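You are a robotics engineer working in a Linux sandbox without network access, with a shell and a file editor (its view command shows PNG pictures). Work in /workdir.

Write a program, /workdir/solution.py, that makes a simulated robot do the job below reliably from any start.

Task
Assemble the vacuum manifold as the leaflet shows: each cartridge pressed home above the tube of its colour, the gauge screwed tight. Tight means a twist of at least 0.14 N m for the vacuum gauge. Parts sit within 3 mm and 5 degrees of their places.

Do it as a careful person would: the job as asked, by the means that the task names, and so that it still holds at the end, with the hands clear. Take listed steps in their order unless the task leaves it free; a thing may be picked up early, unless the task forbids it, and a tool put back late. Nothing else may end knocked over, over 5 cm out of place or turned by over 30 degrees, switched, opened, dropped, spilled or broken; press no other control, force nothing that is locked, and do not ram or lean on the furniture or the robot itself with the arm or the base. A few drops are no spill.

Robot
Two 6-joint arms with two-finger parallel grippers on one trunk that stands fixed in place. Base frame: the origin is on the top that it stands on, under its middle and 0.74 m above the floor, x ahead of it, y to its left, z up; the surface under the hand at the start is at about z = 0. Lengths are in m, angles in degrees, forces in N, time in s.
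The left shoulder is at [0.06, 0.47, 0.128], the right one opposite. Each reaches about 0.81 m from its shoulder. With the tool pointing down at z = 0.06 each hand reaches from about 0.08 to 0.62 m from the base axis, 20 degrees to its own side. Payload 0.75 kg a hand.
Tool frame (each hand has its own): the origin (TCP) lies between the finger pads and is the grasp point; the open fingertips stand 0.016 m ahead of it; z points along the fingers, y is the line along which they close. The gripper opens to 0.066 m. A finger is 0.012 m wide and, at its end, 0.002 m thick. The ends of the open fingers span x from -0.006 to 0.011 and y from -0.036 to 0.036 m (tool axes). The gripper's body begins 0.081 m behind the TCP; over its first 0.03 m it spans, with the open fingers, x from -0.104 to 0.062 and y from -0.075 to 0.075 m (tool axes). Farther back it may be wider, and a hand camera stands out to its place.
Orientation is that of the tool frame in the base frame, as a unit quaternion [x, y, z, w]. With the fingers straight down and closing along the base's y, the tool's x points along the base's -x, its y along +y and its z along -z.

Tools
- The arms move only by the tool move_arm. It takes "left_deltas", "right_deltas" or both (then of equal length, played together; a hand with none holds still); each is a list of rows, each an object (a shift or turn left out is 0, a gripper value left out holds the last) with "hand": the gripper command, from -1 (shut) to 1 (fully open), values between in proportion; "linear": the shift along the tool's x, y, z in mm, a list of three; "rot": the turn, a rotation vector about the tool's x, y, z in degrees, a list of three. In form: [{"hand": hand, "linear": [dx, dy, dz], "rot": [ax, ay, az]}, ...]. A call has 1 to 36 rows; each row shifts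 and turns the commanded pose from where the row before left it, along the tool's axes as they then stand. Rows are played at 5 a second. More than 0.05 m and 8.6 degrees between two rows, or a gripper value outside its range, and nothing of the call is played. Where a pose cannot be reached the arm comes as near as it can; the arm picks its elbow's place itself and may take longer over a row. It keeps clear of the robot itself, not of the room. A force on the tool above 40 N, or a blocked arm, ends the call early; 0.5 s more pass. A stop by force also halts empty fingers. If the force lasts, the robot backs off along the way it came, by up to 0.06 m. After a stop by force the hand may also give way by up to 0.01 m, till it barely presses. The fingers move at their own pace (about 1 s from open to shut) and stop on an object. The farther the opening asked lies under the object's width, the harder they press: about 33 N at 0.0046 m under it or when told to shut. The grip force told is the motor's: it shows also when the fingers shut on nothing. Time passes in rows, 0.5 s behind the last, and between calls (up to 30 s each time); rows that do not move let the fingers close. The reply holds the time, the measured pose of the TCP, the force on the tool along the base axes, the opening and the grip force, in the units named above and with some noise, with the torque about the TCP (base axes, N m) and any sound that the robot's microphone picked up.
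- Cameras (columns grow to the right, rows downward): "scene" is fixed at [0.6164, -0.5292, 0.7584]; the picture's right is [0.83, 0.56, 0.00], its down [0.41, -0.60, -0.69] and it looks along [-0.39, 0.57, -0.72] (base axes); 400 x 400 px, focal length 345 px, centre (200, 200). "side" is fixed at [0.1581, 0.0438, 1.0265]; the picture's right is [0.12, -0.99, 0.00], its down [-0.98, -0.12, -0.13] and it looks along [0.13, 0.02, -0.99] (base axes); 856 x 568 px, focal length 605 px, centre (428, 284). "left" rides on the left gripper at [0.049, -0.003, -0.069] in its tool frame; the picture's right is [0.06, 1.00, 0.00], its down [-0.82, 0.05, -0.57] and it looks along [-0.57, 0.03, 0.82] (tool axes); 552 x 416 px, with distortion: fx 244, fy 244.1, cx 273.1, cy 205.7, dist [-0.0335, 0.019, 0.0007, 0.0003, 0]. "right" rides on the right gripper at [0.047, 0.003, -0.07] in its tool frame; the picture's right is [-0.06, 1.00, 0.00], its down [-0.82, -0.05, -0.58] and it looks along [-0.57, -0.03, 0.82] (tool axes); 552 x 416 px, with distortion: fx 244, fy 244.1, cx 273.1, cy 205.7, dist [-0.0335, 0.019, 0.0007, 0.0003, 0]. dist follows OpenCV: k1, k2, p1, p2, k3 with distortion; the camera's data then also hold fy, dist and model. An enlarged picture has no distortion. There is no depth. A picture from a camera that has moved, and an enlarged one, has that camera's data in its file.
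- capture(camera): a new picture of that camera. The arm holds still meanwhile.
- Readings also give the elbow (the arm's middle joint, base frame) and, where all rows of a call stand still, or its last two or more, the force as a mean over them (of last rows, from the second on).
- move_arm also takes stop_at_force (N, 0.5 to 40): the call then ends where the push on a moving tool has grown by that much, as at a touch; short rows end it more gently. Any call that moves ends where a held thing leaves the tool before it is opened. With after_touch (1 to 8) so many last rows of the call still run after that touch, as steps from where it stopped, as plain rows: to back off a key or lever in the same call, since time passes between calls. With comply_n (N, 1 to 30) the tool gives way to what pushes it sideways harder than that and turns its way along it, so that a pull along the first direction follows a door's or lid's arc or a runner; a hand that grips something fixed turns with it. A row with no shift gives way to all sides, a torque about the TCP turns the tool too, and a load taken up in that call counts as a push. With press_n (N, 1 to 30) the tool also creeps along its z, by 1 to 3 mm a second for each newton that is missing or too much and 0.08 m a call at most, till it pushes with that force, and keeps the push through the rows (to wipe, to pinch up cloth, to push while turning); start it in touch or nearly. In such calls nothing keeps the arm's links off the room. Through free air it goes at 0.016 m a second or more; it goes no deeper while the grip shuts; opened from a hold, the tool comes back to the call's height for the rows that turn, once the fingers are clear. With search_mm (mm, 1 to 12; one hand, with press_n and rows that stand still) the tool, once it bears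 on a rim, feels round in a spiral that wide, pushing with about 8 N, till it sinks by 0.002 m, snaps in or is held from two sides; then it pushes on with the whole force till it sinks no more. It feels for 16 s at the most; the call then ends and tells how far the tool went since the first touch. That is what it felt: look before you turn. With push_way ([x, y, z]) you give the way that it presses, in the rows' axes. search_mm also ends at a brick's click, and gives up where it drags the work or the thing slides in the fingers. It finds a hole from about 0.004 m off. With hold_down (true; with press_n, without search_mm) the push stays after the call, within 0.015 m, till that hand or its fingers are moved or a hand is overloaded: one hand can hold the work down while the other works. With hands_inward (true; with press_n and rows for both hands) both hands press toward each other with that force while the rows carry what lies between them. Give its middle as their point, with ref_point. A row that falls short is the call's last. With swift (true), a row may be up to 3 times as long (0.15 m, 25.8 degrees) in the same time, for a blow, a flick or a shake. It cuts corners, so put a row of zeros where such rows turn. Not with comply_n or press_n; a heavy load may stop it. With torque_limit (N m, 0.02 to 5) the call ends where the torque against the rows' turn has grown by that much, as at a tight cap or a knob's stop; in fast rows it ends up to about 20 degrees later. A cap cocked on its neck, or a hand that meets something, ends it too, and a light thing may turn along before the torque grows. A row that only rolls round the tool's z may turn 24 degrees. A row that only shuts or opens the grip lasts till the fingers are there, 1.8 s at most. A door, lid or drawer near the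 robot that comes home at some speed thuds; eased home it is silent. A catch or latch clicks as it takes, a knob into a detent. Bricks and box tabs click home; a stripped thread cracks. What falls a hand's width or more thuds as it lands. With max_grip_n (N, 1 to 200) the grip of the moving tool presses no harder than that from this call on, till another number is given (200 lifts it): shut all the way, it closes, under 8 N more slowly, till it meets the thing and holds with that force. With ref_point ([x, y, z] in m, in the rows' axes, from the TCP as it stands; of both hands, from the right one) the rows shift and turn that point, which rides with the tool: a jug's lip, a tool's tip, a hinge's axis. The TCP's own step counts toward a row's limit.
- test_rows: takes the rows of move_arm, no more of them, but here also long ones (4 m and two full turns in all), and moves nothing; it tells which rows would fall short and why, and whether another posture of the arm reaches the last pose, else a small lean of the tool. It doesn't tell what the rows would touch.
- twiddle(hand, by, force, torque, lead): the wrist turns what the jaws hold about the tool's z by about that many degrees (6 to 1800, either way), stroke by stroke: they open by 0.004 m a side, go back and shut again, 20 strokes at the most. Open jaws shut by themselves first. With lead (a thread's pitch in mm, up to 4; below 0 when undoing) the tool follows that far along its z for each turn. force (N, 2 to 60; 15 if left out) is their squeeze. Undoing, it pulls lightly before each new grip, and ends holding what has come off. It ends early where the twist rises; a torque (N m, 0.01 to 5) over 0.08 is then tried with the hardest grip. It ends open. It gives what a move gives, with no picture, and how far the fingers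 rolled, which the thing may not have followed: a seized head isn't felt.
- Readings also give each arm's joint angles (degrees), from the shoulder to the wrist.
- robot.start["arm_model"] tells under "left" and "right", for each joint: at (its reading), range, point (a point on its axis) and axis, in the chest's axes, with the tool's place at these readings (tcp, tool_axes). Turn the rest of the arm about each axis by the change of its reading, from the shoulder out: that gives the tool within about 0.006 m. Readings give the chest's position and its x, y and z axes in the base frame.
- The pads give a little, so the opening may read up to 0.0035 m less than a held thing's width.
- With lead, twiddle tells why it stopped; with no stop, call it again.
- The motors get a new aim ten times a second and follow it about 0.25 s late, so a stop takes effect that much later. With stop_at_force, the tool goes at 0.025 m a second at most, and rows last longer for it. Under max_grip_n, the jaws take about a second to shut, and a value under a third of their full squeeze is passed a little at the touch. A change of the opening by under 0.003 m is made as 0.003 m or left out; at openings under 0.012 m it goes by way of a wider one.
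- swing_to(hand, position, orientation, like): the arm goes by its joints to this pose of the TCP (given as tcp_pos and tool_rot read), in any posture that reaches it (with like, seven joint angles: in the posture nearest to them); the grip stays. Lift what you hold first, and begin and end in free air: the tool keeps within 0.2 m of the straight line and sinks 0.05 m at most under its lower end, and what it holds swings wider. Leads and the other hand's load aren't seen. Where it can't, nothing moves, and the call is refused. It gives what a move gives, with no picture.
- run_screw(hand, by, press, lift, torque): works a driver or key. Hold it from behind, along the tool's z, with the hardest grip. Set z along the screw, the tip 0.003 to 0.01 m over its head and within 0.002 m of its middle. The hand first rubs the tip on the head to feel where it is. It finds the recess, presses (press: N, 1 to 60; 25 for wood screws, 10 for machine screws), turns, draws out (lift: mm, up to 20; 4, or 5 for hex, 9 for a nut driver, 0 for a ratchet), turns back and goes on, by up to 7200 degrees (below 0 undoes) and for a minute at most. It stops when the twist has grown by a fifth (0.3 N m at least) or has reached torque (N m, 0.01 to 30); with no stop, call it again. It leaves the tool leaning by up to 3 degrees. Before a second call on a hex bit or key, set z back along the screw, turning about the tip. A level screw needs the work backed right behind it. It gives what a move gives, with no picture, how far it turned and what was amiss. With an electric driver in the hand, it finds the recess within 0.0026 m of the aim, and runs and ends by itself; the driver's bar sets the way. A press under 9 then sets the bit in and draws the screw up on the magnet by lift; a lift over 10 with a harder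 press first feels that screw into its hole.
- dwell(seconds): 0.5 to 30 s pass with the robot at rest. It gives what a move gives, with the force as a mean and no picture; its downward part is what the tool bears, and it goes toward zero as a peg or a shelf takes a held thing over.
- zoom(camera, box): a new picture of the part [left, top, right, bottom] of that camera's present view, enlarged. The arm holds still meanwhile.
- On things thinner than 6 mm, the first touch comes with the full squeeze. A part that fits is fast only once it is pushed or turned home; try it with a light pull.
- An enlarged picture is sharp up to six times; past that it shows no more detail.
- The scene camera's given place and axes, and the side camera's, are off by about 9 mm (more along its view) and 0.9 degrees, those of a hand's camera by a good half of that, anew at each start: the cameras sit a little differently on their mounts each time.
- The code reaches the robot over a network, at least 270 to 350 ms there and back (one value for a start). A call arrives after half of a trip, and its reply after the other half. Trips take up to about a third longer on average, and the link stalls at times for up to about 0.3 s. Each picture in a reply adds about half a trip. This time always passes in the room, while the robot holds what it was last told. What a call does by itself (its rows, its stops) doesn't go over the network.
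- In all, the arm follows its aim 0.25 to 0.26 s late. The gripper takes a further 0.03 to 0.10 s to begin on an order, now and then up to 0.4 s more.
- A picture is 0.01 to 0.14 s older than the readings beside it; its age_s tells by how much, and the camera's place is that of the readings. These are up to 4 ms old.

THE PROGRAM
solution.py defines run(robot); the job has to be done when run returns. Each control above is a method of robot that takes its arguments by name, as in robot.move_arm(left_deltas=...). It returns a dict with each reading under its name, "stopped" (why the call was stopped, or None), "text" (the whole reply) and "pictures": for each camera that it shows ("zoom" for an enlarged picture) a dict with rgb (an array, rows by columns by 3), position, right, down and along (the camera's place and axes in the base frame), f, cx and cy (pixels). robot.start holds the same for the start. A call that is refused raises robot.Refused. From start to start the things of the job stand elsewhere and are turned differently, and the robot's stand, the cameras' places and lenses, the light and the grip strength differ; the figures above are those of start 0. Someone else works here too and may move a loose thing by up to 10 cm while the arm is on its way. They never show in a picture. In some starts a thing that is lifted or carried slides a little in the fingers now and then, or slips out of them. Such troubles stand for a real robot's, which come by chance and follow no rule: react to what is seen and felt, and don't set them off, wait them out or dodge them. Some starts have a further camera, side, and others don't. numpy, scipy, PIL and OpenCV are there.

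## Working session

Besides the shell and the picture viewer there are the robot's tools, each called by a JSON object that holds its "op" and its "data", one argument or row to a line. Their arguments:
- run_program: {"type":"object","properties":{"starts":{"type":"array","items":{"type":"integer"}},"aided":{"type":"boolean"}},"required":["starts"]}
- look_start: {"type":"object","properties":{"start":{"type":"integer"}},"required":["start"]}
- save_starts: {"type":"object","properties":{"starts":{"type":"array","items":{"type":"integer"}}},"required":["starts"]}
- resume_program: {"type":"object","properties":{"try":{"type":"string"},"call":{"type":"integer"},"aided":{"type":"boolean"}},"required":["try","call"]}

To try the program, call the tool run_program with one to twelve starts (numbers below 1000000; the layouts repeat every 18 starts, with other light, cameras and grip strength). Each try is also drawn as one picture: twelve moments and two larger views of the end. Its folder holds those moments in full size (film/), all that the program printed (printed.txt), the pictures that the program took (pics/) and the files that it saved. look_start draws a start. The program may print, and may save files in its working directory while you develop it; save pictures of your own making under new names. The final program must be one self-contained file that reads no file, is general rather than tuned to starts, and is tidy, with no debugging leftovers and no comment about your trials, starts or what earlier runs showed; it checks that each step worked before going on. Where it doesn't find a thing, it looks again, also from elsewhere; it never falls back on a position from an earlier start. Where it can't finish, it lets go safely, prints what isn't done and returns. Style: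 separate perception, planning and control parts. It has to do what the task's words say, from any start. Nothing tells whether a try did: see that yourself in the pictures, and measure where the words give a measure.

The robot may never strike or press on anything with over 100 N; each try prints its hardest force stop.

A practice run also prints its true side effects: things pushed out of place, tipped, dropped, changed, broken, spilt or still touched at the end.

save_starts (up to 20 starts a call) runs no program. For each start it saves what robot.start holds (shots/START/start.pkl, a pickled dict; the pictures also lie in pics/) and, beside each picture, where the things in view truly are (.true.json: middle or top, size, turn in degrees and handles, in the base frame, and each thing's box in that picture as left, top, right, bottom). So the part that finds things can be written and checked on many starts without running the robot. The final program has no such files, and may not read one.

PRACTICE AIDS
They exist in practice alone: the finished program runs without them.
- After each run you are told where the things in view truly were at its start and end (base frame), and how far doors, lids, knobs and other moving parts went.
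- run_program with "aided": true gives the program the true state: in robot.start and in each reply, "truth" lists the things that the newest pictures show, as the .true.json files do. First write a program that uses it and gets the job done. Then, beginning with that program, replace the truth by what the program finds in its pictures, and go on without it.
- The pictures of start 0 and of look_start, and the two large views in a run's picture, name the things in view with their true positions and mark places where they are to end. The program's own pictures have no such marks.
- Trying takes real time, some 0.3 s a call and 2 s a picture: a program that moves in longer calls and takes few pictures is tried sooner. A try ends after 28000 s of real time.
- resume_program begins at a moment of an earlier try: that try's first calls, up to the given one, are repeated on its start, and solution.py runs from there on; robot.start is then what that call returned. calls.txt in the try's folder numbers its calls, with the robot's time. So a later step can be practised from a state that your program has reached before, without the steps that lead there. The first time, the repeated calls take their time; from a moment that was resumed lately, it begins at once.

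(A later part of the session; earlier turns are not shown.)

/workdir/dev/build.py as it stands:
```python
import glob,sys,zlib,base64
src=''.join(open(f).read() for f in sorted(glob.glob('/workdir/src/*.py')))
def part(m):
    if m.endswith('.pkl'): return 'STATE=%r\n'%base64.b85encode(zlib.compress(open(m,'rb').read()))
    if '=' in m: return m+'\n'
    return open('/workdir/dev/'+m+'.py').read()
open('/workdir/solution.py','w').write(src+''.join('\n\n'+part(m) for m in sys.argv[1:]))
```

View /workdir/pics/t.png

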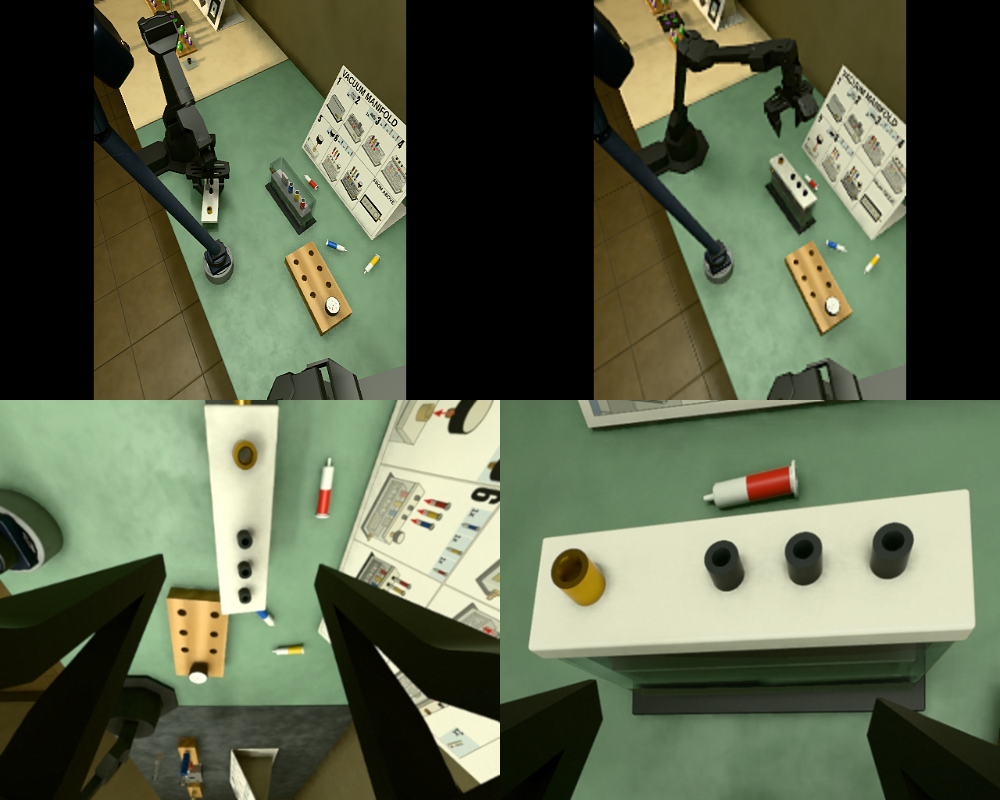

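```bash
cd /workdir; python3 dev/build.py harness runs/039_start80/state_blue_tube.pkl 'LOSE="lid"' HAND=0 p1
```

```text
(no output)
```

{"op": "resume_program", "data": {
  "try": "039_start80",
  "call": 190
}}

```text
start 80: the program ran to its end; ended at 470 s after 41 calls; force stops 0; side effects: none; picture: runs/042_start80/film.png
truly, at the start (base frame, m): manifold tank middle [0.328, 0.063, 0.053], turned 94.0 degrees; collection rack middle [0.447, 0.372, 0.042], turned -101.0 degrees; manifold lid middle [0.076, 0.207, 0.016], turned -120.0 degrees; red collection tube middle [0.223, -0.18, 0.042], turned -94.0 degrees; yellow collection tube middle [0.22, -0.23, 0.042], turned -94.0 degrees; blue collection tube middle [0.226, -0.13, 0.042], turned -94.0 degrees; vacuum gauge middle [0.246, -0.287, 0.04], turned -94.0 degrees; red cartridge middle [0.444, 0.075, 0.009], turned 96.0 degrees; yellow cartridge middle [0.449, -0.258, 0.009], turned -170.0 degrees; blue cartridge middle [0.384, -0.156, 0.009], turned -50.0 degrees; cartridge stand middle [0.251, -0.212, 0.016], turned -94.0 degrees; leaflet middle [0.602, 0.009, 0.133], turned -90.0 degrees
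truly, at the end (base frame, m): manifold tank middle [0.328, 0.063, 0.053], turned 94.0 degrees; collection rack middle [0.327, 0.053, 0.056], turned 94.0 degrees; manifold lid middle [0.328, 0.053, 0.116], turned 93.0 degrees; red collection tube middle [0.33, -0.014, 0.057], turned -146.0 degrees; yellow collection tube middle [0.328, 0.019, 0.057], turned -147.0 degrees; blue collection tube middle [0.326, 0.054, 0.057], turned 164.0 degrees; vacuum gauge middle [0.246, -0.288, 0.04], turned -93.0 degrees; red cartridge middle [0.444, 0.075, 0.009], turned 96.0 degrees; yellow cartridge middle [0.449, -0.258, 0.009], turned -170.0 degrees; blue cartridge middle [0.384, -0.156, 0.009], turned -50.0 degrees; glassware stand middle [0.165, -0.83, 0.017], turned -90.0 degrees; cartridge stand middle [0.25, -0.214, 0.016], turned -93.0 degrees
```

```bash
cd /workdir; python3 dev/build.py harness; cp -r src src_bak_043; df -h /workdir | tail -1
```

```text
/dev/vda        252G   14G   69G  17% /
```

{"op": "run_program", "data": {
  "starts": [84,85,86,87,88,89,90,91,92,93,94,95]
}}

```text
start 84: the program ran to its end; ended at 806 s after 403 calls; force stops 0; side effects: none; picture: runs/043_start84/film.png
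truly, at the start (base frame, m): manifold tank middle [0.326, -0.07, 0.053], turned -78.0 degrees; collection rack middle [0.466, 0.041, 0.042], turned 102.0 degrees; manifold lid middle [0.241, 0.242, 0.016], turned 158.0 degrees; red collection tube middle [0.393, -0.332, 0.042], turned -77.0 degrees; yellow collection tube middle [0.404, -0.381, 0.042], turned -77.0 degrees; blue collection tube middle [0.381, -0.283, 0.042], turned -77.0 degrees; vacuum gauge middle [0.446, -0.428, 0.04], turned -77.0 degrees; red cartridge middle [0.49, -0.116, 0.008], turned -115.0 degrees; yellow cartridge middle [0.176, -0.09, 0.009], turned 145.0 degrees; blue cartridge middle [0.209, -0.202, 0.009], turned -122.0 degrees; cartridge stand middle [0.429, -0.355, 0.016], turned -77.0 degrees; top plate middle [0.325, 0.765, 0.014], turned -84.0 degrees; purple sodium ball middle [0.375, 0.862, 0.034], turned -90.0 degrees; leaflet middle [0.654, -0.022, 0.133], turned -89.0 degrees; green chloride ball middle [0.315, 0.862, 0.034], turned -90.0 degrees
truly, at the end (base frame, m): manifold tank middle [0.326, -0.07, 0.053], turned -79.0 degrees; collection rack middle [0.324, -0.06, 0.056], turned -79.0 degrees; manifold lid middle [0.323, -0.06, 0.116], turned -78.0 degrees; red collection tube middle [0.31, 0.007, 0.057], turned -90.0 degrees; yellow collection tube middle [0.317, -0.026, 0.057], turned -78.0 degrees; blue collection tube middle [0.324, -0.059, 0.057], turned -98.0 degrees; vacuum gauge middle [0.337, -0.129, 0.14], turned -28.0 degrees; red cartridge middle [0.309, 0.006, 0.157], turned 179.0 degrees; yellow cartridge middle [0.316, -0.027, 0.157], turned -28.0 degrees; blue cartridge middle [0.323, -0.06, 0.157], turned 180.0 degrees; cartridge stand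 middle [0.427, -0.355, 0.016], turned -77.0 degrees; top plate middle [0.325, 0.765, 0.014], turned -84.0 degrees; green chloride ball middle [0.315, 0.862, 0.034], turned -90.0 degrees; purple sodium ball middle [0.375, 0.862, 0.034], turned -90.0 degrees
The manifold is assembled.

start 85: the program ran to its end; ended at 762 s after 380 calls; force stops 0; side effects: none; picture: runs/043_start85/film.png
truly, at the start (base frame, m): manifold tank middle [0.198, -0.003, 0.053], turned -165.0 degrees; collection rack middle [0.424, 0.349, 0.042], turned -44.0 degrees; manifold lid middle [0.103, 0.231, 0.016], turned -96.0 degrees; red collection tube middle [0.26, -0.19, 0.042], turned -94.0 degrees; yellow collection tube middle [0.256, -0.24, 0.042], turned -94.0 degrees; blue collection tube middle [0.263, -0.14, 0.042], turned -94.0 degrees; vacuum gauge middle [0.283, -0.296, 0.04], turned -94.0 degrees; red cartridge middle [0.397, -0.158, 0.009], turned -51.0 degrees; yellow cartridge middle [0.248, 0.166, 0.009], turned -97.0 degrees; blue cartridge middle [0.137, -0.157, 0.009], turned -20.0 degrees; cartridge stand middle [0.288, -0.222, 0.016], turned -94.0 degrees; leaflet middle [0.558, 0.016, 0.133], turned -88.0 degrees
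truly, at the end (base frame, m): manifold tank middle [0.198, -0.002, 0.053], turned -165.0 degrees; collection rack middle [0.209, 0.002, 0.056], turned -165.0 degrees; manifold lid middle [0.207, 0.001, 0.116], turned -165.0 degrees; red collection tube middle [0.275, 0.02, 0.057], turned -43.0 degrees; yellow collection tube middle [0.242, 0.01, 0.057], turned -34.0 degrees; blue collection tube middle [0.209, 0.002, 0.057], turned -45.0 degrees; vacuum gauge middle [0.14, -0.017, 0.14], turned -131.0 degrees; red cartridge middle [0.273, 0.018, 0.157], turned -41.0 degrees; yellow cartridge middle [0.24, 0.01, 0.157], turned 155.0 degrees; blue cartridge middle [0.207, 0.001, 0.157], turned -124.0 degrees; cartridge stand middle [0.285, -0.225, 0.016], turned -93.0 degrees; glassware stand middle [0.165, -0.83, 0.017], turned -90.0 degrees
The manifold is assembled.

start 86: the program ran to its end; ended at 906 s after 472 calls; force stops 0; side effects: none; picture: runs/043_start86/film.png
truly, at the start (base frame, m): manifold tank middle [0.354, -0.006, 0.053], turned 13.0 degrees; collection rack middle [0.417, 0.225, 0.042], turned 71.0 degrees; manifold lid middle [0.047, 0.261, 0.016], turned 118.0 degrees; red collection tube middle [0.181, -0.218, 0.042], turned -76.0 degrees; yellow collection tube middle [0.193, -0.266, 0.042], turned -76.0 degrees; blue collection tube middle [0.169, -0.169, 0.042], turned -76.0 degrees; vacuum gauge middle [0.235, -0.313, 0.04], turned -76.0 degrees; red cartridge middle [0.349, -0.139, 0.009], turned -80.0 degrees; yellow cartridge middle [0.308, 0.195, 0.009], turned -18.0 degrees; blue cartridge middle [0.365, -0.307, 0.009], turned -95.0 degrees; cartridge stand middle [0.217, -0.24, 0.016], turned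 -76.0 degrees; leaflet middle [0.615, 0.065, 0.133], turned -94.0 degrees
truly, at the end (base frame, m): manifold tank middle [0.354, -0.005, 0.053], turned 13.0 degrees; collection rack middle [0.342, -0.01, 0.056], turned 13.0 degrees; manifold lid middle [0.343, -0.009, 0.116], turned 13.0 degrees; red collection tube middle [0.276, -0.024, 0.057], turned -36.0 degrees; yellow collection tube middle [0.309, -0.017, 0.057], turned -27.0 degrees; blue collection tube middle [0.342, -0.01, 0.057], turned -46.0 degrees; vacuum gauge middle [0.411, 0.007, 0.14], turned -66.0 degrees; red cartridge middle [0.276, -0.024, 0.157], turned -35.0 degrees; yellow cartridge middle [0.309, -0.017, 0.157], turned 40.0 degrees; blue cartridge middle [0.342, -0.01, 0.157], turned -48.0 degrees; cartridge stand middle [0.216, -0.241, 0.016], turned -76.0 degrees; glassware stand middle [0.165, -0.83, 0.017], turned -90.0 degrees
The manifold is assembled.

start 87: the program ran to its end; ended at 943 s after 471 calls; force stops 0; side effects: none; picture: runs/043_start87/film.png
truly, at the start (base frame, m): manifold tank middle [0.376, 0.143, 0.053], turned -124.0 degrees; collection rack middle [0.299, 0.437, 0.042], turned -54.0 degrees; manifold lid middle [0.152, 0.218, 0.016], turned -109.0 degrees; red collection tube middle [0.225, -0.203, 0.042], turned -97.0 degrees; yellow collection tube middle [0.219, -0.253, 0.042], turned -97.0 degrees; blue collection tube middle [0.232, -0.154, 0.042], turned -97.0 degrees; vacuum gauge middle [0.242, -0.311, 0.04], turned -97.0 degrees; red cartridge middle [0.314, -0.081, 0.009], turned -21.0 degrees; yellow cartridge middle [0.215, -0.093, 0.009], turned -120.0 degrees; blue cartridge middle [0.275, -0.025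, 0.008], turned -83.0 degrees; cartridge stand middle [0.251, -0.237, 0.016], turned -97.0 degrees; leaflet middle [0.628, 0.014, 0.133], turned -92.0 degrees
truly, at the end (base frame, m): manifold tank middle [0.375, 0.143, 0.053], turned -124.0 degrees; collection rack middle [0.381, 0.15, 0.056], turned -124.0 degrees; manifold lid middle [0.381, 0.151, 0.116], turned -124.0 degrees; red collection tube middle [0.419, 0.207, 0.057], turned 40.0 degrees; yellow collection tube middle [0.4, 0.177, 0.057], turned -149.0 degrees; blue collection tube middle [0.382, 0.15, 0.057], turned -50.0 degrees; vacuum gauge middle [0.342, 0.094, 0.14], turned -44.0 degrees; red cartridge middle [0.419, 0.208, 0.157], turned 155.0 degrees; yellow cartridge middle [0.4, 0.18, 0.157], turned 46.0 degrees; blue cartridge middle [0.381, 0.151, 0.157], turned -166.0 degrees; cartridge stand middle [0.251, -0.237, 0.016], turned -97.0 degrees; glassware stand middle [0.165, -0.83, 0.017], turned -90.0 degrees
The manifold is assembled.

start 88: the program ran to its end; ended at 812 s after 398 calls; force stops 0; side effects: none; picture: runs/043_start88/film.png
truly, at the start (base frame, m): manifold tank middle [0.207, -0.017, 0.053], turned -154.0 degrees; collection rack middle [0.348, 0.168, 0.042], turned 7.0 degrees; manifold lid middle [0.177, 0.219, 0.016], turned 75.0 degrees; red collection tube middle [0.245, -0.309, 0.042], turned -83.0 degrees; yellow collection tube middle [0.251, -0.359, 0.042], turned -83.0 degrees; blue collection tube middle [0.238, -0.26, 0.042], turned -83.0 degrees; vacuum gauge middle [0.287, -0.41, 0.04], turned -83.0 degrees; red cartridge middle [0.302, -0.144, 0.009], turned -99.0 degrees; yellow cartridge middle [0.177, -0.158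, 0.009], turned 24.0 degrees; blue cartridge middle [0.392, -0.076, 0.009], turned 161.0 degrees; cartridge stand middle [0.278, -0.335, 0.016], turned -83.0 degrees
truly, at the end (base frame, m): manifold tank middle [0.207, -0.017, 0.053], turned -154.0 degrees; collection rack middle [0.218, -0.012, 0.056], turned -154.0 degrees; manifold lid middle [0.217, -0.013, 0.116], turned -154.0 degrees; red collection tube middle [0.28, 0.018, 0.057], turned -4.0 degrees; yellow collection tube middle [0.249, 0.003, 0.057], turned -3.0 degrees; blue collection tube middle [0.219, -0.012, 0.057], turned -15.0 degrees; vacuum gauge middle [0.154, -0.043, 0.14], turned -24.0 degrees; red cartridge middle [0.278, 0.017, 0.157], turned -179.0 degrees; yellow cartridge middle [0.248, 0.002, 0.157], turned -87.0 degrees; blue cartridge middle [0.217, -0.013, 0.157], turned -158.0 degrees; cartridge stand middle [0.277, -0.336, 0.016], turned -83.0 degrees; top plate middle [0.275, 0.815, 0.014], turned -84.0 degrees
The manifold is assembled.

start 89: the program ran to its end; ended at 1255 s after 640 calls; force stops 0; side effects: none; picture: runs/043_start89/film.png
truly, at the start (base frame, m): manifold tank middle [0.284, 0.045, 0.053], turned -88.0 degrees; collection rack middle [0.154, 0.231, 0.042], turned 6.0 degrees; manifold lid middle [0.144, 0.061, 0.016], turned 89.0 degrees; red collection tube middle [0.267, -0.211, 0.042], turned -89.0 degrees; yellow collection tube middle [0.268, -0.261, 0.042], turned -89.0 degrees; blue collection tube middle [0.266, -0.161, 0.042], turned -89.0 degrees; vacuum gauge middle [0.298, -0.316, 0.04], turned -89.0 degrees; red cartridge middle [0.148, -0.15, 0.009], turned -130.0 degrees; yellow cartridge middle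 [0.429, 0.054, 0.009], turned -2.0 degrees; blue cartridge middle [0.416, 0.169, 0.009], turned 69.0 degrees; cartridge stand middle [0.297, -0.241, 0.016], turned -89.0 degrees; leaflet middle [0.587, 0.184, 0.133], turned -88.0 degrees
truly, at the end (base frame, m): manifold tank middle [0.284, 0.045, 0.053], turned -88.0 degrees; collection rack middle [0.284, 0.054, 0.056], turned -88.0 degrees; manifold lid middle [0.284, 0.055, 0.116], turned -89.0 degrees; red collection tube middle [0.281, 0.123, 0.057], turned -28.0 degrees; yellow collection tube middle [0.283, 0.089, 0.057], turned 137.0 degrees; blue collection tube middle [0.284, 0.054, 0.057], turned -126.0 degrees; vacuum gauge middle [0.286, -0.015, 0.14], turned -95.0 degrees; red cartridge middle [0.282, 0.123, 0.157], turned 179.0 degrees; yellow cartridge middle [0.283, 0.089, 0.157], turned -71.0 degrees; blue cartridge middle [0.285, 0.054, 0.157], turned -130.0 degrees; cartridge stand middle [0.297, -0.241, 0.016], turned -89.0 degrees; glassware stand middle [0.165, -0.83, 0.017], turned -90.0 degrees
The manifold is assembled.

start 90: the program ran to its end; ended at 1037 s after 536 calls; force stops 0; side effects: none; picture: runs/043_start90/film.png
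truly, at the start (base frame, m): manifold tank middle [0.391, 0.036, 0.053], turned 95.0 degrees; collection rack middle [0.508, 0.219, 0.042], turned 94.0 degrees; manifold lid middle [0.276, 0.257, 0.016], turned -95.0 degrees; red collection tube middle [0.287, -0.218, 0.042], turned -84.0 degrees; yellow collection tube middle [0.292, -0.268, 0.042], turned -84.0 degrees; blue collection tube middle [0.282, -0.168, 0.042], turned -84.0 degrees; vacuum gauge middle [0.327, -0.32, 0.04], turned -84.0 degrees; red cartridge middle [0.285, -0.063, 0.009], turned 41.0 degrees; yellow cartridge middle [0.273, 0.076, 0.008], turned 50.0 degrees; blue cartridge middle [0.473, -0.055, 0.009], turned 89.0 degrees; cartridge stand middle [0.32, -0.245, 0.016], turned -84.0 degrees; leaflet middle [0.659, 0.108, 0.133], turned -92.0 degrees
truly, at the end (base frame, m): manifold tank middle [0.391, 0.036, 0.053], turned 95.0 degrees; collection rack middle [0.391, 0.027, 0.056], turned 95.0 degrees; manifold lid middle [0.392, 0.025, 0.116], turned 95.0 degrees; red collection tube middle [0.397, -0.042, 0.057], turned -125.0 degrees; yellow collection tube middle [0.395, -0.006, 0.057], turned -126.0 degrees; blue collection tube middle [0.391, 0.026, 0.057], turned -157.0 degrees; vacuum gauge middle [0.385, 0.094, 0.14], turned 155.0 degrees; red cartridge middle [0.398, -0.043, 0.157], turned -49.0 degrees; yellow cartridge middle [0.394, -0.009, 0.157], turned 68.0 degrees; blue cartridge middle [0.392, 0.024, 0.157], turned 160.0 degrees; cartridge stand middle [0.319, -0.246, 0.016], turned -84.0 degrees; top plate middle [0.325, 0.865, 0.014], turned -84.0 degrees; glassware stand middle [0.215, -0.88, 0.017], turned -90.0 degrees
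The manifold is assembled.

start 91: the program ran to its end; ended at 800 s after 389 calls; force stops 0; side effects: none; picture: runs/043_start91/film.png
truly, at the start (base frame, m): manifold tank middle [0.254, -0.043, 0.053], turned 87.0 degrees; collection rack middle [0.531, 0.261, 0.042], turned -138.0 degrees; manifold lid middle [0.038, 0.158, 0.016], turned 134.0 degrees; red collection tube middle [0.243, -0.321, 0.042], turned -78.0 degrees; yellow collection tube middle [0.253, -0.37, 0.042], turned -78.0 degrees; blue collection tube middle [0.232, -0.272, 0.042], turned -78.0 degrees; vacuum gauge middle [0.294, -0.418, 0.04], turned -78.0 degrees; red cartridge middle [0.385, -0.132, 0.008], turned -24.0 degrees; yellow cartridge middle [0.403, 0.008, 0.009], turned -153.0 degrees; blue cartridge middle [0.113, -0.002, 0.009], turned 133.0 degrees; cartridge stand middle [0.278, -0.344, 0.016], turned -78.0 degrees; leaflet middle [0.605, -0.095, 0.133], turned -99.0 degrees
truly, at the end (base frame, m): manifold tank middle [0.254, -0.043, 0.053], turned 87.0 degrees; collection rack middle [0.254, -0.052, 0.056], turned 87.0 degrees; manifold lid middle [0.253, -0.053, 0.116], turned 87.0 degrees; red collection tube middle [0.251, -0.12, 0.057], turned -123.0 degrees; yellow collection tube middle [0.253, -0.086, 0.057], turned -113.0 degrees; blue collection tube middle [0.255, -0.052, 0.057], turned 47.0 degrees; vacuum gauge middle [0.257, 0.017, 0.14], turned 148.0 degrees; red cartridge middle [0.25, -0.121, 0.157], turned -53.0 degrees; yellow cartridge middle [0.252, -0.087, 0.157], turned -151.0 degrees; blue cartridge middle [0.253, -0.053, 0.157], turned 31.0 degrees; cartridge stand middle [0.277, -0.345, 0.016], turned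 -78.0 degrees
The manifold is assembled.

start 92: the program ran to its end; ended at 835 s after 425 calls; force stops 0; side effects: none; picture: runs/043_start92/film.png
truly, at the start (base frame, m): manifold tank middle [0.267, 0.031, 0.053], turned -109.0 degrees; collection rack middle [0.337, 0.336, 0.042], turned -63.0 degrees; manifold lid middle [0.059, 0.256, 0.016], turned 31.0 degrees; red collection tube middle [0.206, -0.255, 0.042], turned -76.0 degrees; yellow collection tube middle [0.219, -0.303, 0.042], turned -76.0 degrees; blue collection tube middle [0.194, -0.206, 0.042], turned -76.0 degrees; vacuum gauge middle [0.261, -0.349, 0.04], turned -76.0 degrees; red cartridge middle [0.127, 0.0, 0.009], turned 169.0 degrees; yellow cartridge middle [0.067, -0.275, 0.009], turned 71.0 degrees; blue cartridge middle [0.388, -0.1, 0.009], turned 98.0 degrees; cartridge stand middle [0.243, -0.276, 0.016], turned -76.0 degrees; leaflet middle [0.56, -0.042, 0.133], turned -96.0 degrees
truly, at the end (base frame, m): manifold tank middle [0.267, 0.031, 0.053], turned -109.0 degrees; collection rack middle [0.269, 0.042, 0.056], turned -109.0 degrees; manifold lid middle [0.269, 0.041, 0.116], turned -109.0 degrees; red collection tube middle [0.29, 0.108, 0.057], turned -62.0 degrees; yellow collection tube middle [0.28, 0.074, 0.057], turned -38.0 degrees; blue collection tube middle [0.269, 0.042, 0.057], turned -67.0 degrees; vacuum gauge middle [0.247, -0.026, 0.14], turned -38.0 degrees; red cartridge middle [0.291, 0.105, 0.157], turned 51.0 degrees; yellow cartridge middle [0.28, 0.073, 0.157], turned -31.0 degrees; blue cartridge middle [0.269, 0.041, 0.157], turned -33.0 degrees; cartridge stand middle [0.241, -0.278, 0.016], turned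 -76.0 degrees; top plate middle [0.225, 0.815, 0.014], turned -84.0 degrees; purple sodium ball middle [0.275, 0.912, 0.034], turned -90.0 degrees
The manifold is assembled.

start 93: the program ran to its end; ended at 772 s after 392 calls; force stops 0; side effects: none; picture: runs/043_start93/film.png
truly, at the start (base frame, m): manifold tank middle [0.198, 0.039, 0.053], turned -7.0 degrees; collection rack middle [0.384, 0.392, 0.042], turned 113.0 degrees; manifold lid middle [0.155, 0.294, 0.016], turned 19.0 degrees; red collection tube middle [0.271, -0.191, 0.042], turned -97.0 degrees; yellow collection tube middle [0.265, -0.241, 0.042], turned -97.0 degrees; blue collection tube middle [0.277, -0.142, 0.042], turned -97.0 degrees; vacuum gauge middle [0.289, -0.299, 0.04], turned -97.0 degrees; red cartridge middle [0.305, -0.379, 0.009], turned -91.0 degrees; yellow cartridge middle [0.18, -0.227, 0.009], turned -55.0 degrees; blue cartridge middle [0.09, -0.067, 0.009], turned -35.0 degrees; cartridge stand middle [0.298, -0.225, 0.016], turned -97.0 degrees; leaflet middle [0.506, -0.039, 0.133], turned -90.0 degrees
truly, at the end (base frame, m): manifold tank middle [0.198, 0.039, 0.053], turned -7.0 degrees; collection rack middle [0.188, 0.041, 0.056], turned -7.0 degrees; manifold lid middle [0.187, 0.04, 0.116], turned -6.0 degrees; red collection tube middle [0.119, 0.05, 0.057], turned -86.0 degrees; yellow collection tube middle [0.155, 0.044, 0.057], turned -67.0 degrees; blue collection tube middle [0.187, 0.04, 0.057], turned -67.0 degrees; vacuum gauge middle [0.256, 0.032, 0.14], turned -66.0 degrees; red cartridge middle [0.119, 0.048, 0.157], turned -73.0 degrees; yellow cartridge middle [0.153, 0.044, 0.157], turned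 -51.0 degrees; blue cartridge middle [0.187, 0.04, 0.157], turned 64.0 degrees; cartridge stand middle [0.296, -0.227, 0.016], turned -96.0 degrees; top plate middle [0.225, 0.865, 0.014], turned -84.0 degrees
The manifold is assembled.

start 94: the program ran to its end; ended at 724 s after 368 calls; force stops 0; side effects: none; picture: runs/043_start94/film.png
truly, at the start (base frame, m): manifold tank middle [0.22, -0.005, 0.053], turned -5.0 degrees; collection rack middle [0.268, 0.396, 0.042], turned 36.0 degrees; manifold lid middle [0.112, 0.268, 0.016], turned 93.0 degrees; red collection tube middle [0.265, -0.225, 0.042], turned -90.0 degrees; yellow collection tube middle [0.265, -0.275, 0.042], turned -90.0 degrees; blue collection tube middle [0.265, -0.175, 0.042], turned -90.0 degrees; vacuum gauge middle [0.295, -0.33, 0.04], turned -90.0 degrees; red cartridge middle [0.102, -0.263, 0.009], turned 122.0 degrees; yellow cartridge middle [0.36, 0.116, 0.009], turned -30.0 degrees; blue cartridge middle [0.442, -0.121, 0.009], turned -65.0 degrees; cartridge stand middle [0.295, -0.255, 0.016], turned -90.0 degrees; leaflet middle [0.615, -0.055, 0.133], turned -85.0 degrees
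truly, at the end (base frame, m): manifold tank middle [0.22, -0.005, 0.053], turned -5.0 degrees; collection rack middle [0.21, -0.006, 0.056], turned -5.0 degrees; manifold lid middle [0.21, -0.005, 0.116], turned -5.0 degrees; red collection tube middle [0.143, 0.0, 0.057], turned -62.0 degrees; yellow collection tube middle [0.177, -0.002, 0.057], turned -64.0 degrees; blue collection tube middle [0.211, -0.005, 0.057], turned -54.0 degrees; vacuum gauge middle [0.279, -0.011, 0.14], turned -54.0 degrees; red cartridge middle [0.142, 0.001, 0.157], turned -63.0 degrees; yellow cartridge middle [0.176, -0.002, 0.157], turned 44.0 degrees; blue cartridge middle [0.209, -0.005, 0.157], turned -20.0 degrees; cartridge stand middle [0.294, -0.256, 0.016], turned -90.0 degrees; top plate middle [0.275, 0.865, 0.014], turned -84.0 degrees; glassware stand middle [0.165, -0.88, 0.017], turned -90.0 degrees
The manifold is assembled.

start 95: the program ran to its end; ended at 869 s after 449 calls; force stops 0; side effects: none; picture: runs/043_start95/film.png
truly, at the start (base frame, m): manifold tank middle [0.391, 0.137, 0.053], turned -98.0 degrees; collection rack middle [0.503, 0.381, 0.042], turned 41.0 degrees; manifold lid middle [0.157, 0.292, 0.016], turned -19.0 degrees; red collection tube middle [0.198, -0.06, 0.042], turned -104.0 degrees; yellow collection tube middle [0.186, -0.109, 0.042], turned -104.0 degrees; blue collection tube middle [0.211, -0.012, 0.042], turned -104.0 degrees; vacuum gauge middle [0.201, -0.169, 0.04], turned -104.0 degrees; red cartridge middle [0.386, -0.137, 0.009], turned 8.0 degrees; yellow cartridge middle [0.254, 0.135, 0.008], turned 117.0 degrees; blue cartridge middle [0.31, -0.051, 0.008], turned -45.0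 degrees; cartridge stand middle [0.22, -0.097, 0.016], turned -104.0 degrees; leaflet middle [0.637, 0.03, 0.133], turned -85.0 degrees
truly, at the end (base frame, m): manifold tank middle [0.39, 0.137, 0.053], turned -98.0 degrees; collection rack middle [0.393, 0.148, 0.056], turned -98.0 degrees; manifold lid middle [0.391, 0.149, 0.116], turned -98.0 degrees; red collection tube middle [0.404, 0.216, 0.057], turned 122.0 degrees; yellow collection tube middle [0.399, 0.182, 0.057], turned 129.0 degrees; blue collection tube middle [0.394, 0.147, 0.057], turned -38.0 degrees; vacuum gauge middle [0.381, 0.08, 0.14], turned -77.0 degrees; red cartridge middle [0.401, 0.216, 0.157], turned -156.0 degrees; yellow cartridge middle [0.396, 0.183, 0.157], turned -176.0 degrees; blue cartridge middle [0.39, 0.149, 0.157], turned -144.0 degrees; glassware stand middle [0.215, -0.83, 0.017], turned -90.0 degrees
The manifold is assembled.
```

```bash
cd /workdir; cat dev/sum.py; python3 dev/sum.py 043 2>&1 | cut -c1-260 | head -90
```

```text
import sys,re,glob,collections
for d in sorted(sum([glob.glob('/workdir/runs/%s*'%a) for a in sys.argv[1:]],[]),key=lambda d:(d.split('_')[0],int(d.split('start')[-1]))):
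    try: lines=open(d+'/notes.txt').read().split('\n')
    except OSError: print(d,'no notes'); continue
    cur=''; miss=collections.Counter(); ev=[]
    for l in lines:
        m=re.match(r'\s*\d+ PUT (.*) on (\w+)',l)
        if m: cur=m.group(1); ev+=['relay '+cur] if m.group(2) in('None','stand') else []
        if 'NOT IN' in l: miss[cur]+=1
        if re.search('TROUBLE|Traceback|HEARD (?!snap)',l) or 'STOPPED' in l and 'torque grew' not in l or 'SCREWED False' in l: ev.append(re.sub(r'\s+',' ',l.replace('TROUBLE ','').replace('the ',''))[:70])
        if 'VERIFY' in l: ev.append('v'+l.split()[0])
    print(d.split('/')[-1],lines[-2].strip(),open(d+'/printed.txt').read().strip()[-100:],'| misses',dict(miss),'|','; '.join(ev[:14]))
043_start84 403 END t=806 The manifold is assembled. | misses {} | relay rack; v327
043_start85 380 END t=762 The manifold is assembled. | misses {} | 
043_start86 472 END t=906 The manifold is assembled. | misses {'red cartridge': 2, 'yellow cartridge': 2} | 
043_start87 471 END t=943 The manifold is assembled. | misses {} | 220 STOPPED: stopped in row 7 (left hand): held thing left tool; comma; 220 lid slipped out of fingers; v224; v392
043_start88 398 END t=812 The manifold is assembled. | misses {} | v322
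043_start89 640 END t=1255 The manifold is assembled. | misses {'blue cartridge': 11} | v179; 192 lid is not where it was; v198; v371; 550 blue cartridge does not go in; relay blue cartridge; 575 there is no free way for left arm; relay blue cartridge
043_start90 536 END t=1037 The manifold is assembled. | misses {'lid': 5} |  66 rack is held up on its way down; relay rack; v452; v494
043_start91 389 END t=800 The manifold is assembled. | misses {} | 307 there is no free way for right arm; relay yellow cartridge
043_start92 425 END t=835 The manifold is assembled. | misses {} | 308 red cartridge cannot be put in its place as it is held; relay red cartridge
043_start93 392 END t=772 The manifold is assembled. | misses {} | v282
043_start94 368 END t=723 The manifold is assembled. | misses {} | 
043_start95 449 END t=869 The manifold is assembled. | misses {'yellow cartridge': 2, 'blue cartridge': 1} | v42;  51 rack is not where it was; v55
```

```bash
cd /workdir; awk '$1>=445 && $1<=640' runs/043_start89/notes.txt | grep -v " see \| MISS " | cut -c1-150 | head -170
```

```text
445   foot [-3.8 -5.4 10.2] tilt [5.6 2.3] doubt 0.79 
445   NOT IN 10.2 + 0.0
446   slide 6: off [ 0.2  0.4 -1.5] 0.5° F [-0.3 -2.5 -6.3]
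447   choose blue cartridge 0 slid [0.8 0.1 0.1] [ 0.1 -0.9 -0. ] 
448   slide 22: off [-0.4 -0.  -0.7] 0.3° F [ 1.9 -0.5 -7.1]
451   slide 15: off [ 0.9 -0.4  3. ] 0.5° F [ 0.1 -1.4  3.3]
453   foot [ 1.  -2.8 18.9] tilt [0.7 0.3] doubt 0.69 
453   WATCH
458   foot [ 2.5 -2.  16.9] tilt [-1.5 -0.5] doubt 0.36 
459   slide 3: off [ 0.3  0.8 -3. ] 0.7° F [-0.2 -6.5 -5.4]
460   slide 12: off [-0.   0.1  8.8] 1.0° F [-1.8  8.3 12.1]
461   slide 9: off [0.1 0.4 8.8] 1.5° F [ 0.6  2.6 18.9]
463   foot [ 3.9 -3.4 10.3] tilt [-2.3  1.2] doubt 0.38 
463   NOT IN 10.3 + 0.0
464   slide 6: off [-0.2  1.4 -2.2] 0.4° F [ 0.4  0.  -6.5]
465   choose blue cartridge 0 slid [ 1.1 -0.   0.2] [ 0.1 -0.3 -0. ] 
466   slide 22: off [-0.6 -0.6 -1.3] 0.3° F [ 0.9 -0.8 -6.5]
469   slide 13: off [ 0.5 -0.3  2.8] 0.7° F [-0.4 -3.3  2.7]
471   foot [-0.7 -3.7 18.4] tilt [1.1 0.6] doubt 0.30 
472   slide 5: off [-0.5  1.2 -0.6] 0.4° F [0.5 0.  1.7]
473   slide 1: off [ 0.5 -0.5 -0.8] 0.4° F [-0.4  3.5  0.3]
474   slide 14: off [-0.  -0.4  9.1] 1.1° F [-1.4  0.   9.4]
475   slide 9: off [0.1 0.1 9. ] 1.5° F [ 0.4 -5.3 17.2]
477   foot [ 1.  -4.3 10.3] tilt [0.1 1.7] doubt 0.33 
477   NOT IN 10.3 + 0.0
478   slide 6: off [-0.   0.6 -1. ] 0.6° F [ 0.2 -0.2 -5.5]
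479   choose blue cartridge 0 slid [3.5 0.1 0.3] [ 0.2 -2.9 -0. ] 
480   slide 7: off [ 0.3 -1.2 -0.3] 0.1° F [ 0.6 -8.9 -4.5]
482   foot [-1.9 -5.  17.9] tilt [3. 0.] doubt 0.42 
482   WATCH
487   foot [-2.2 -5.7 19.2] tilt [3.8 0.7] doubt 0.30 
488   slide 7: off [-0.4  0.4  3.9] 0.7° F [ 0.5 -2.2  2.3]
489   slide 19: off [-0.3 -0.6  9.6] 0.9° F [-2.2  2.5 12.9]
490   slide 10: off [-0.2 -0.   9.6] 1.6° F [ 0.9 -0.2 19.1]
492   foot [ 2.1 -4.3 10.4] tilt [-0.8  1.9] doubt 0.39 
492   NOT IN 10.4 + 0.0
493   slide 6: off [ 0.   0.6 -2.3] 0.5° F [ 0.2 -0.7 -5.4]
494   choose blue cartridge 0 slid [-1.2  0.2 -0.2] [0.1 1.  0. ] 
495   slide 7: off [ 0.3  0.2 -0.7] 0.3° F [  0.4 -11.3  -5.7]
497   foot [ 1.3 -3.6 17. ] tilt [0.6 0.3] doubt 0.34 
498   slide 4: off [-0.2  0.3  1.6] 0.3° F [ 1.5 -7.5 -4.1]
499   slide 16: off [-0.2 -0.8  9.4] 0.7° F [-1.5  7.2 12. ]
500   slide 9: off [-0.1 -0.5  9.4] 1.3° F [ 0.6  3.3 19.9]
502   foot [ 0.7 -3.9 10.2] tilt [0.3 0.7] doubt 0.36 
502   NOT IN 10.2 + 0.0
503   slide 6: off [-0.   0.4 -1.7] 0.8° F [ 1.1 -1.  -6.6]
504   choose blue cartridge 0 slid [ 0.3  0.1 -1.6] [ 0.1 -0.3 -0. ] 
505   slide 7: off [-0.2 -1.1  0.3] 0.2° F [  0.9 -12.2  -4.4]
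507   foot [-0.6 -4.8 18.3] tilt [1.3 0.6] doubt 0.30 
507   WATCH
512   foot [-0.9 -4.4 19.7] tilt [1.4 0.6] doubt 0.29 
513   slide 7: off [-0.6  0.9  0.8] 0.2° F [0.6 3.3 2.3]
514   slide 15: off [-0.4 -0.6  8.9] 0.5° F [-2.2  9.4 10.9]
515   slide 9: off [-0.3 -0.1  8.9] 1.5° F [ 0.4 -2.1 18.9]
517   foot [ 1.3 -3.8  9.1] tilt [0.5 1.4] doubt 0.42 
517   NOT IN 9.1 + 0.0
518   slide 8: off [ 0.3 -0.2 -0.6] 0.4° F [ 0.9 -0.1 -5.1]
519   choose blue cartridge 0 slid [1.5 0.3 1.7] [ 0.4 -1.1  0. ] 
520   slide 8: off [ 0.6 -1.  -0. ] 0.4° F [ -0.2 -13.5  -4.3]
522   foot [ 0.4 -4.9 17.4] tilt [0.9 0.2] doubt 0.38 
523   slide 6: off [-0.7 -0.3  1.1] 0.2° F [  0.7 -12.6  -4.8]
524   slide 16: off [-0.2 -1.3  9.8] 1.0° F [-1.5 -0.5 11.3]
525   slide 10: off [-0.2 -0.5  9.6] 1.8° F [ 2.2  1.4 18.6]
527   foot [ 1.8 -4.5 10.8] tilt [-0.7  1.6] doubt 0.52 
527   NOT IN 10.8 + 0.0
528   slide 6: off [-0.2  0.4 -0.4] 0.3° F [ 0.1  1.9 -4.7]
529   choose blue cartridge 0 slid [ 0.  -0.  -0.2] [-0.1  0.2  0. ] 
530   slide 7: off [ 0.6 -0.7 -0.8] 0.3° F [ 1.5 -7.6 -4.5]
532   foot [ 0.3 -4.9 16.6] tilt [1.9 0.5] doubt 0.44 
533   slide 5: off [-0.2  0.   4.6] 1.0° F [ 1.7 -3.9  1.7]
534   slide 5: off [ 0.2  0.6 -0.9] 0.4° F [0.1 1.6 2.6]
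535   slide 14: off [0.3 0.  9.4] 0.9° F [-1.4 10.7 12.7]
536   slide 9: off [0.3 0.4 9.4] 1.5° F [ 0.9  7.5 21.2]
538   foot [ 1.1 -4.1 10.4] tilt [0.6 1.5] doubt 0.44 
538   NOT IN 10.4 + 0.0
539   slide 6: off [-1.1  0.9 -2.7] 0.5° F [ 1.   1.3 -5.1]
540   choose blue cartridge 0 slid [0.9 0.2 0.2] [ 0.2 -1.2  0. ] 
541   slide 6: off [ 0.1 -0.8 -1.2] 0.3° F [  0.  -12.5  -3.9]
543   foot [ 0.2 -4.4 15.9] tilt [1.6 0.1] doubt 0.46 
544   slide 5: off [-0.4  0.4  1.4] 0.2° F [  0.3 -12.8  -3.8]
545   slide 16: off [ 0.2 -0.6  9.2] 1.0° F [-1.7  9.7 12.3]
546   slide 9: off [ 0.2 -0.2  9.4] 1.5° F [-0.7  2.1 19.6]
548   foot [ 1.1 -4.1 10.3] tilt [0.4 1.3] doubt 0.45 
548   NOT IN 10.3 + 0.0
549   slide 6: off [ 0.2 -0.1 -1.4] 0.2° F [-0.8  1.  -5.3]
550   choose blue cartridge 0 slid [1.8 0.3 0.3] [ 0.3 -1.9  0. ] 
550 TROUBLE the blue cartridge does not go in
550 PUT blue cartridge on None t=1083 h 0 open 29 cost 0.0
556   choose blue cartridge 0 slid [-1.6 -0.1 -1.9] [-0.2  1.7 -0. ] 
558   slide 14: off [ 0.2 -0.6  2.3] 0.4° F [ 2.2 -2.   3.5]
559   slide 30: off [ 0.4 -0.8  0.8] 0.2° F [ 0.6 -1.4  3.6]
560   slide 1: off [-0.4  0.  -1.3] 0.1° F [ 0.9 -0.4  4.1]
561   slide 0: off [-0.4  0.3  0.1] 0.4° F [-4.6  4.1  0.7]
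562   grip 29 -> 29.3 0.1
563   slide 60: off [-0.7  0.5 -3.9] 0.8° F [ 1.2 -0.4 -6. ]
564 PLACED blue cartridge [-3.1  1.7 -0.1] tilt [-50.9 -26.2] 
564 TAKE left blue cartridge t=1115 lean 90 open 38 cost 0.0
568   slide 38: off [ 2.2 -0.2  3.9] 0.7° F [ 0.8 -0.7  3.9]
570   slide 6: off [ 0.7 -1.1  3.1] 0.7° F [ 1.5 -2.2  3.4]
571   slide 23: off [-1.3  0.2 -0.3] 0.2° F [ 2.  -1.4  3.4]
572   grip 0 -> 14.0 33.0
573   slide 35: off [-2.   1.8 -6. ] 0.8° F [ 0.7  0.  -7.2]
574   choose blue cartridge 0 slid [ 0.7 -0.1 -1.6] [-0.3 -1.1 -0. ] 
574 PUT blue cartridge on lid t=1130 h 0 open 24 cost 0.4
575   slide 60: off [ 0.3  1.3 -1. ] 0.1° F [-0.4  0.  -5.7]
575 TROUBLE there is no free way for the left arm
575 PUT blue cartridge on None t=1135 h 0 open 29 cost 0.2
578   choose blue cartridge 0 slid [ 0.3  0.1 -0.1] [0.2 0.2 0. ] 
580   slide 12: off [ 1.5 -1.2  0.8] 0.4° F [ 0.  -1.8  3.8]
581   slide 29: off [ 1.  -0.6  1.8] 0.4° F [ 0.1 -1.7  3.7]
582   slide 2: off [ 0.5  1.1 -0.6] 0.3° F [0.1 2.5 6.8]
583   slide 0: off [0.3 0.2 0.1] 0.2° F [-1.1  6.6  2.6]
584   grip 29 -> 28.9 0.1
585   slide 60: off [ 0.2  3.4 -3.1] 0.8° F [ 0.1  0.2 -6.1]
586 PLACED blue cartridge [ 2.9 -0.1  0.5] tilt [ 7.9 56.7] 
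586 TAKE left blue cartridge t=1156 lean 75 open 38 cost 0.0
590   slide 39: off [ 0.2 -0.9  2.9] 0.7° F [ 0.8 -1.2  3.7]
592   slide 6: off [-1.6  2.2 -1.7] 0.5° F [-0.3  4.7  0.9]
593   slide 3: off [ 0.8 -0.4 -0.5] 0.3° F [-1.5  6.9  0.6]
594   slide 19: off [0.6 0.1 0.8] 0.3° F [0.7 2.6 2.7]
595   grip 0 -> 14.0 32.7
596   slide 35: off [ 0.5 -0.3 -3.1] 0.3° F [-0.7  0.1 -7.2]
597   choose blue cartridge 0 slid [ 0.7 -0.2  0.6] [-0.2 -0.3 -0. ] 
597 PUT blue cartridge on lid t=1174 h 0 open 29 cost 0.2
600   choose blue cartridge 0 slid [-0.2  0.1  0.2] [ 0.1 -0.2  0. ] 
602   slide 3: off [-0.5  1.3  2.9] 0.3° F [-0.7  4.6 -3.1]
603   slide 19: off [-0.  -1.2 -0.9] 0.2° F [-0.1 -2.   3.2]
604   foot [ 1.3 -4.4 16.3] tilt [1.  0.3] doubt 0.52 
604   WATCH
609   foot [ 0.6 -4.8 15.1] tilt [1.2 0.1] doubt 0.28 
610   slide 5: off [-0.3 -1.8 -0.6] 0.4° F [  0.9 -14.1  -1.4]
611   slide 2: off [ 1.  -0.6 -0.2] 0.2° F [  2.1 -10.9  -2.2]
612   slide 1: off [ 0.1  0.2 -0.9] 0.2° F [  2.7 -13.6  -2.2]
613   slide 14: off [-0.7  0.   9. ] 0.6° F [-2.4  1.7 10.3]
614   slide 9: off [-0.5  0.4  9.1] 1.4° F [-0.1 -8.5 21.8]
616   foot [ 0.9 -3.5 10.1] tilt [0.6 1.3] doubt 0.32 
616   NOT IN 10.1 + 0.0
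617   slide 7: off [0.2 1.3 0.4] 0.3° F [ 0.2  3.6 -4.3]
618   choose blue cartridge 0 slid [ 0.4  0.  -0.4] [ 0.1 -0.1 -0. ] 
619   slide 5: off [-0.5  0.3 -0.6] 0.3° F [  1.4 -13.5  -0.8]
621   foot [ 0.4 -3.7 17.2] tilt [1.  0.4] doubt 0.29 
622   slide 4: off [-0.6 -1.   4.7] 0.7° F [-0.2 -4.1  0. ]
623   slide 5: off [ 1.2 -0.2 -1.8] 0.4° F [-1.5 -1.9  3.7]
624   slide 2: off [ 0.9  0.2 -4.2] 0.8° F [  1.8 -16.7  -2. ]
625   slide 10: off [-0.   1.1  7.8] 0.6° F [-1.5  0.7  9.3]
626    HEARD snap
626   slide 8: off [0.3 2.6 0.4] 1.3° F [ 0.2 -3.3 13.6]
628   foot [-0.3 -0.4  1. ] tilt [2.1 0.3] doubt 0.33 
628   IN 1.0 + 0.0
629   slide 1: off [-0.1  2.5  0.3] 1.1° F [-1.4 -8.3 -2.4]
630   grip 29 -> 29.6 0.1
631   slide 60: off [ 0.6  0.2 -3.4] 0.7° F [-0.3 -0.6 -6.3]
633   foot [-0.3 -0.1  1.1] tilt [ 1.7 -0.8] doubt 0.28 
633 PLACED blue cartridge [-0.3 -0.1  1.1] tilt [ 1.7 -0.8] 
633 STATE blue_cartridge
640 END t=1255
```

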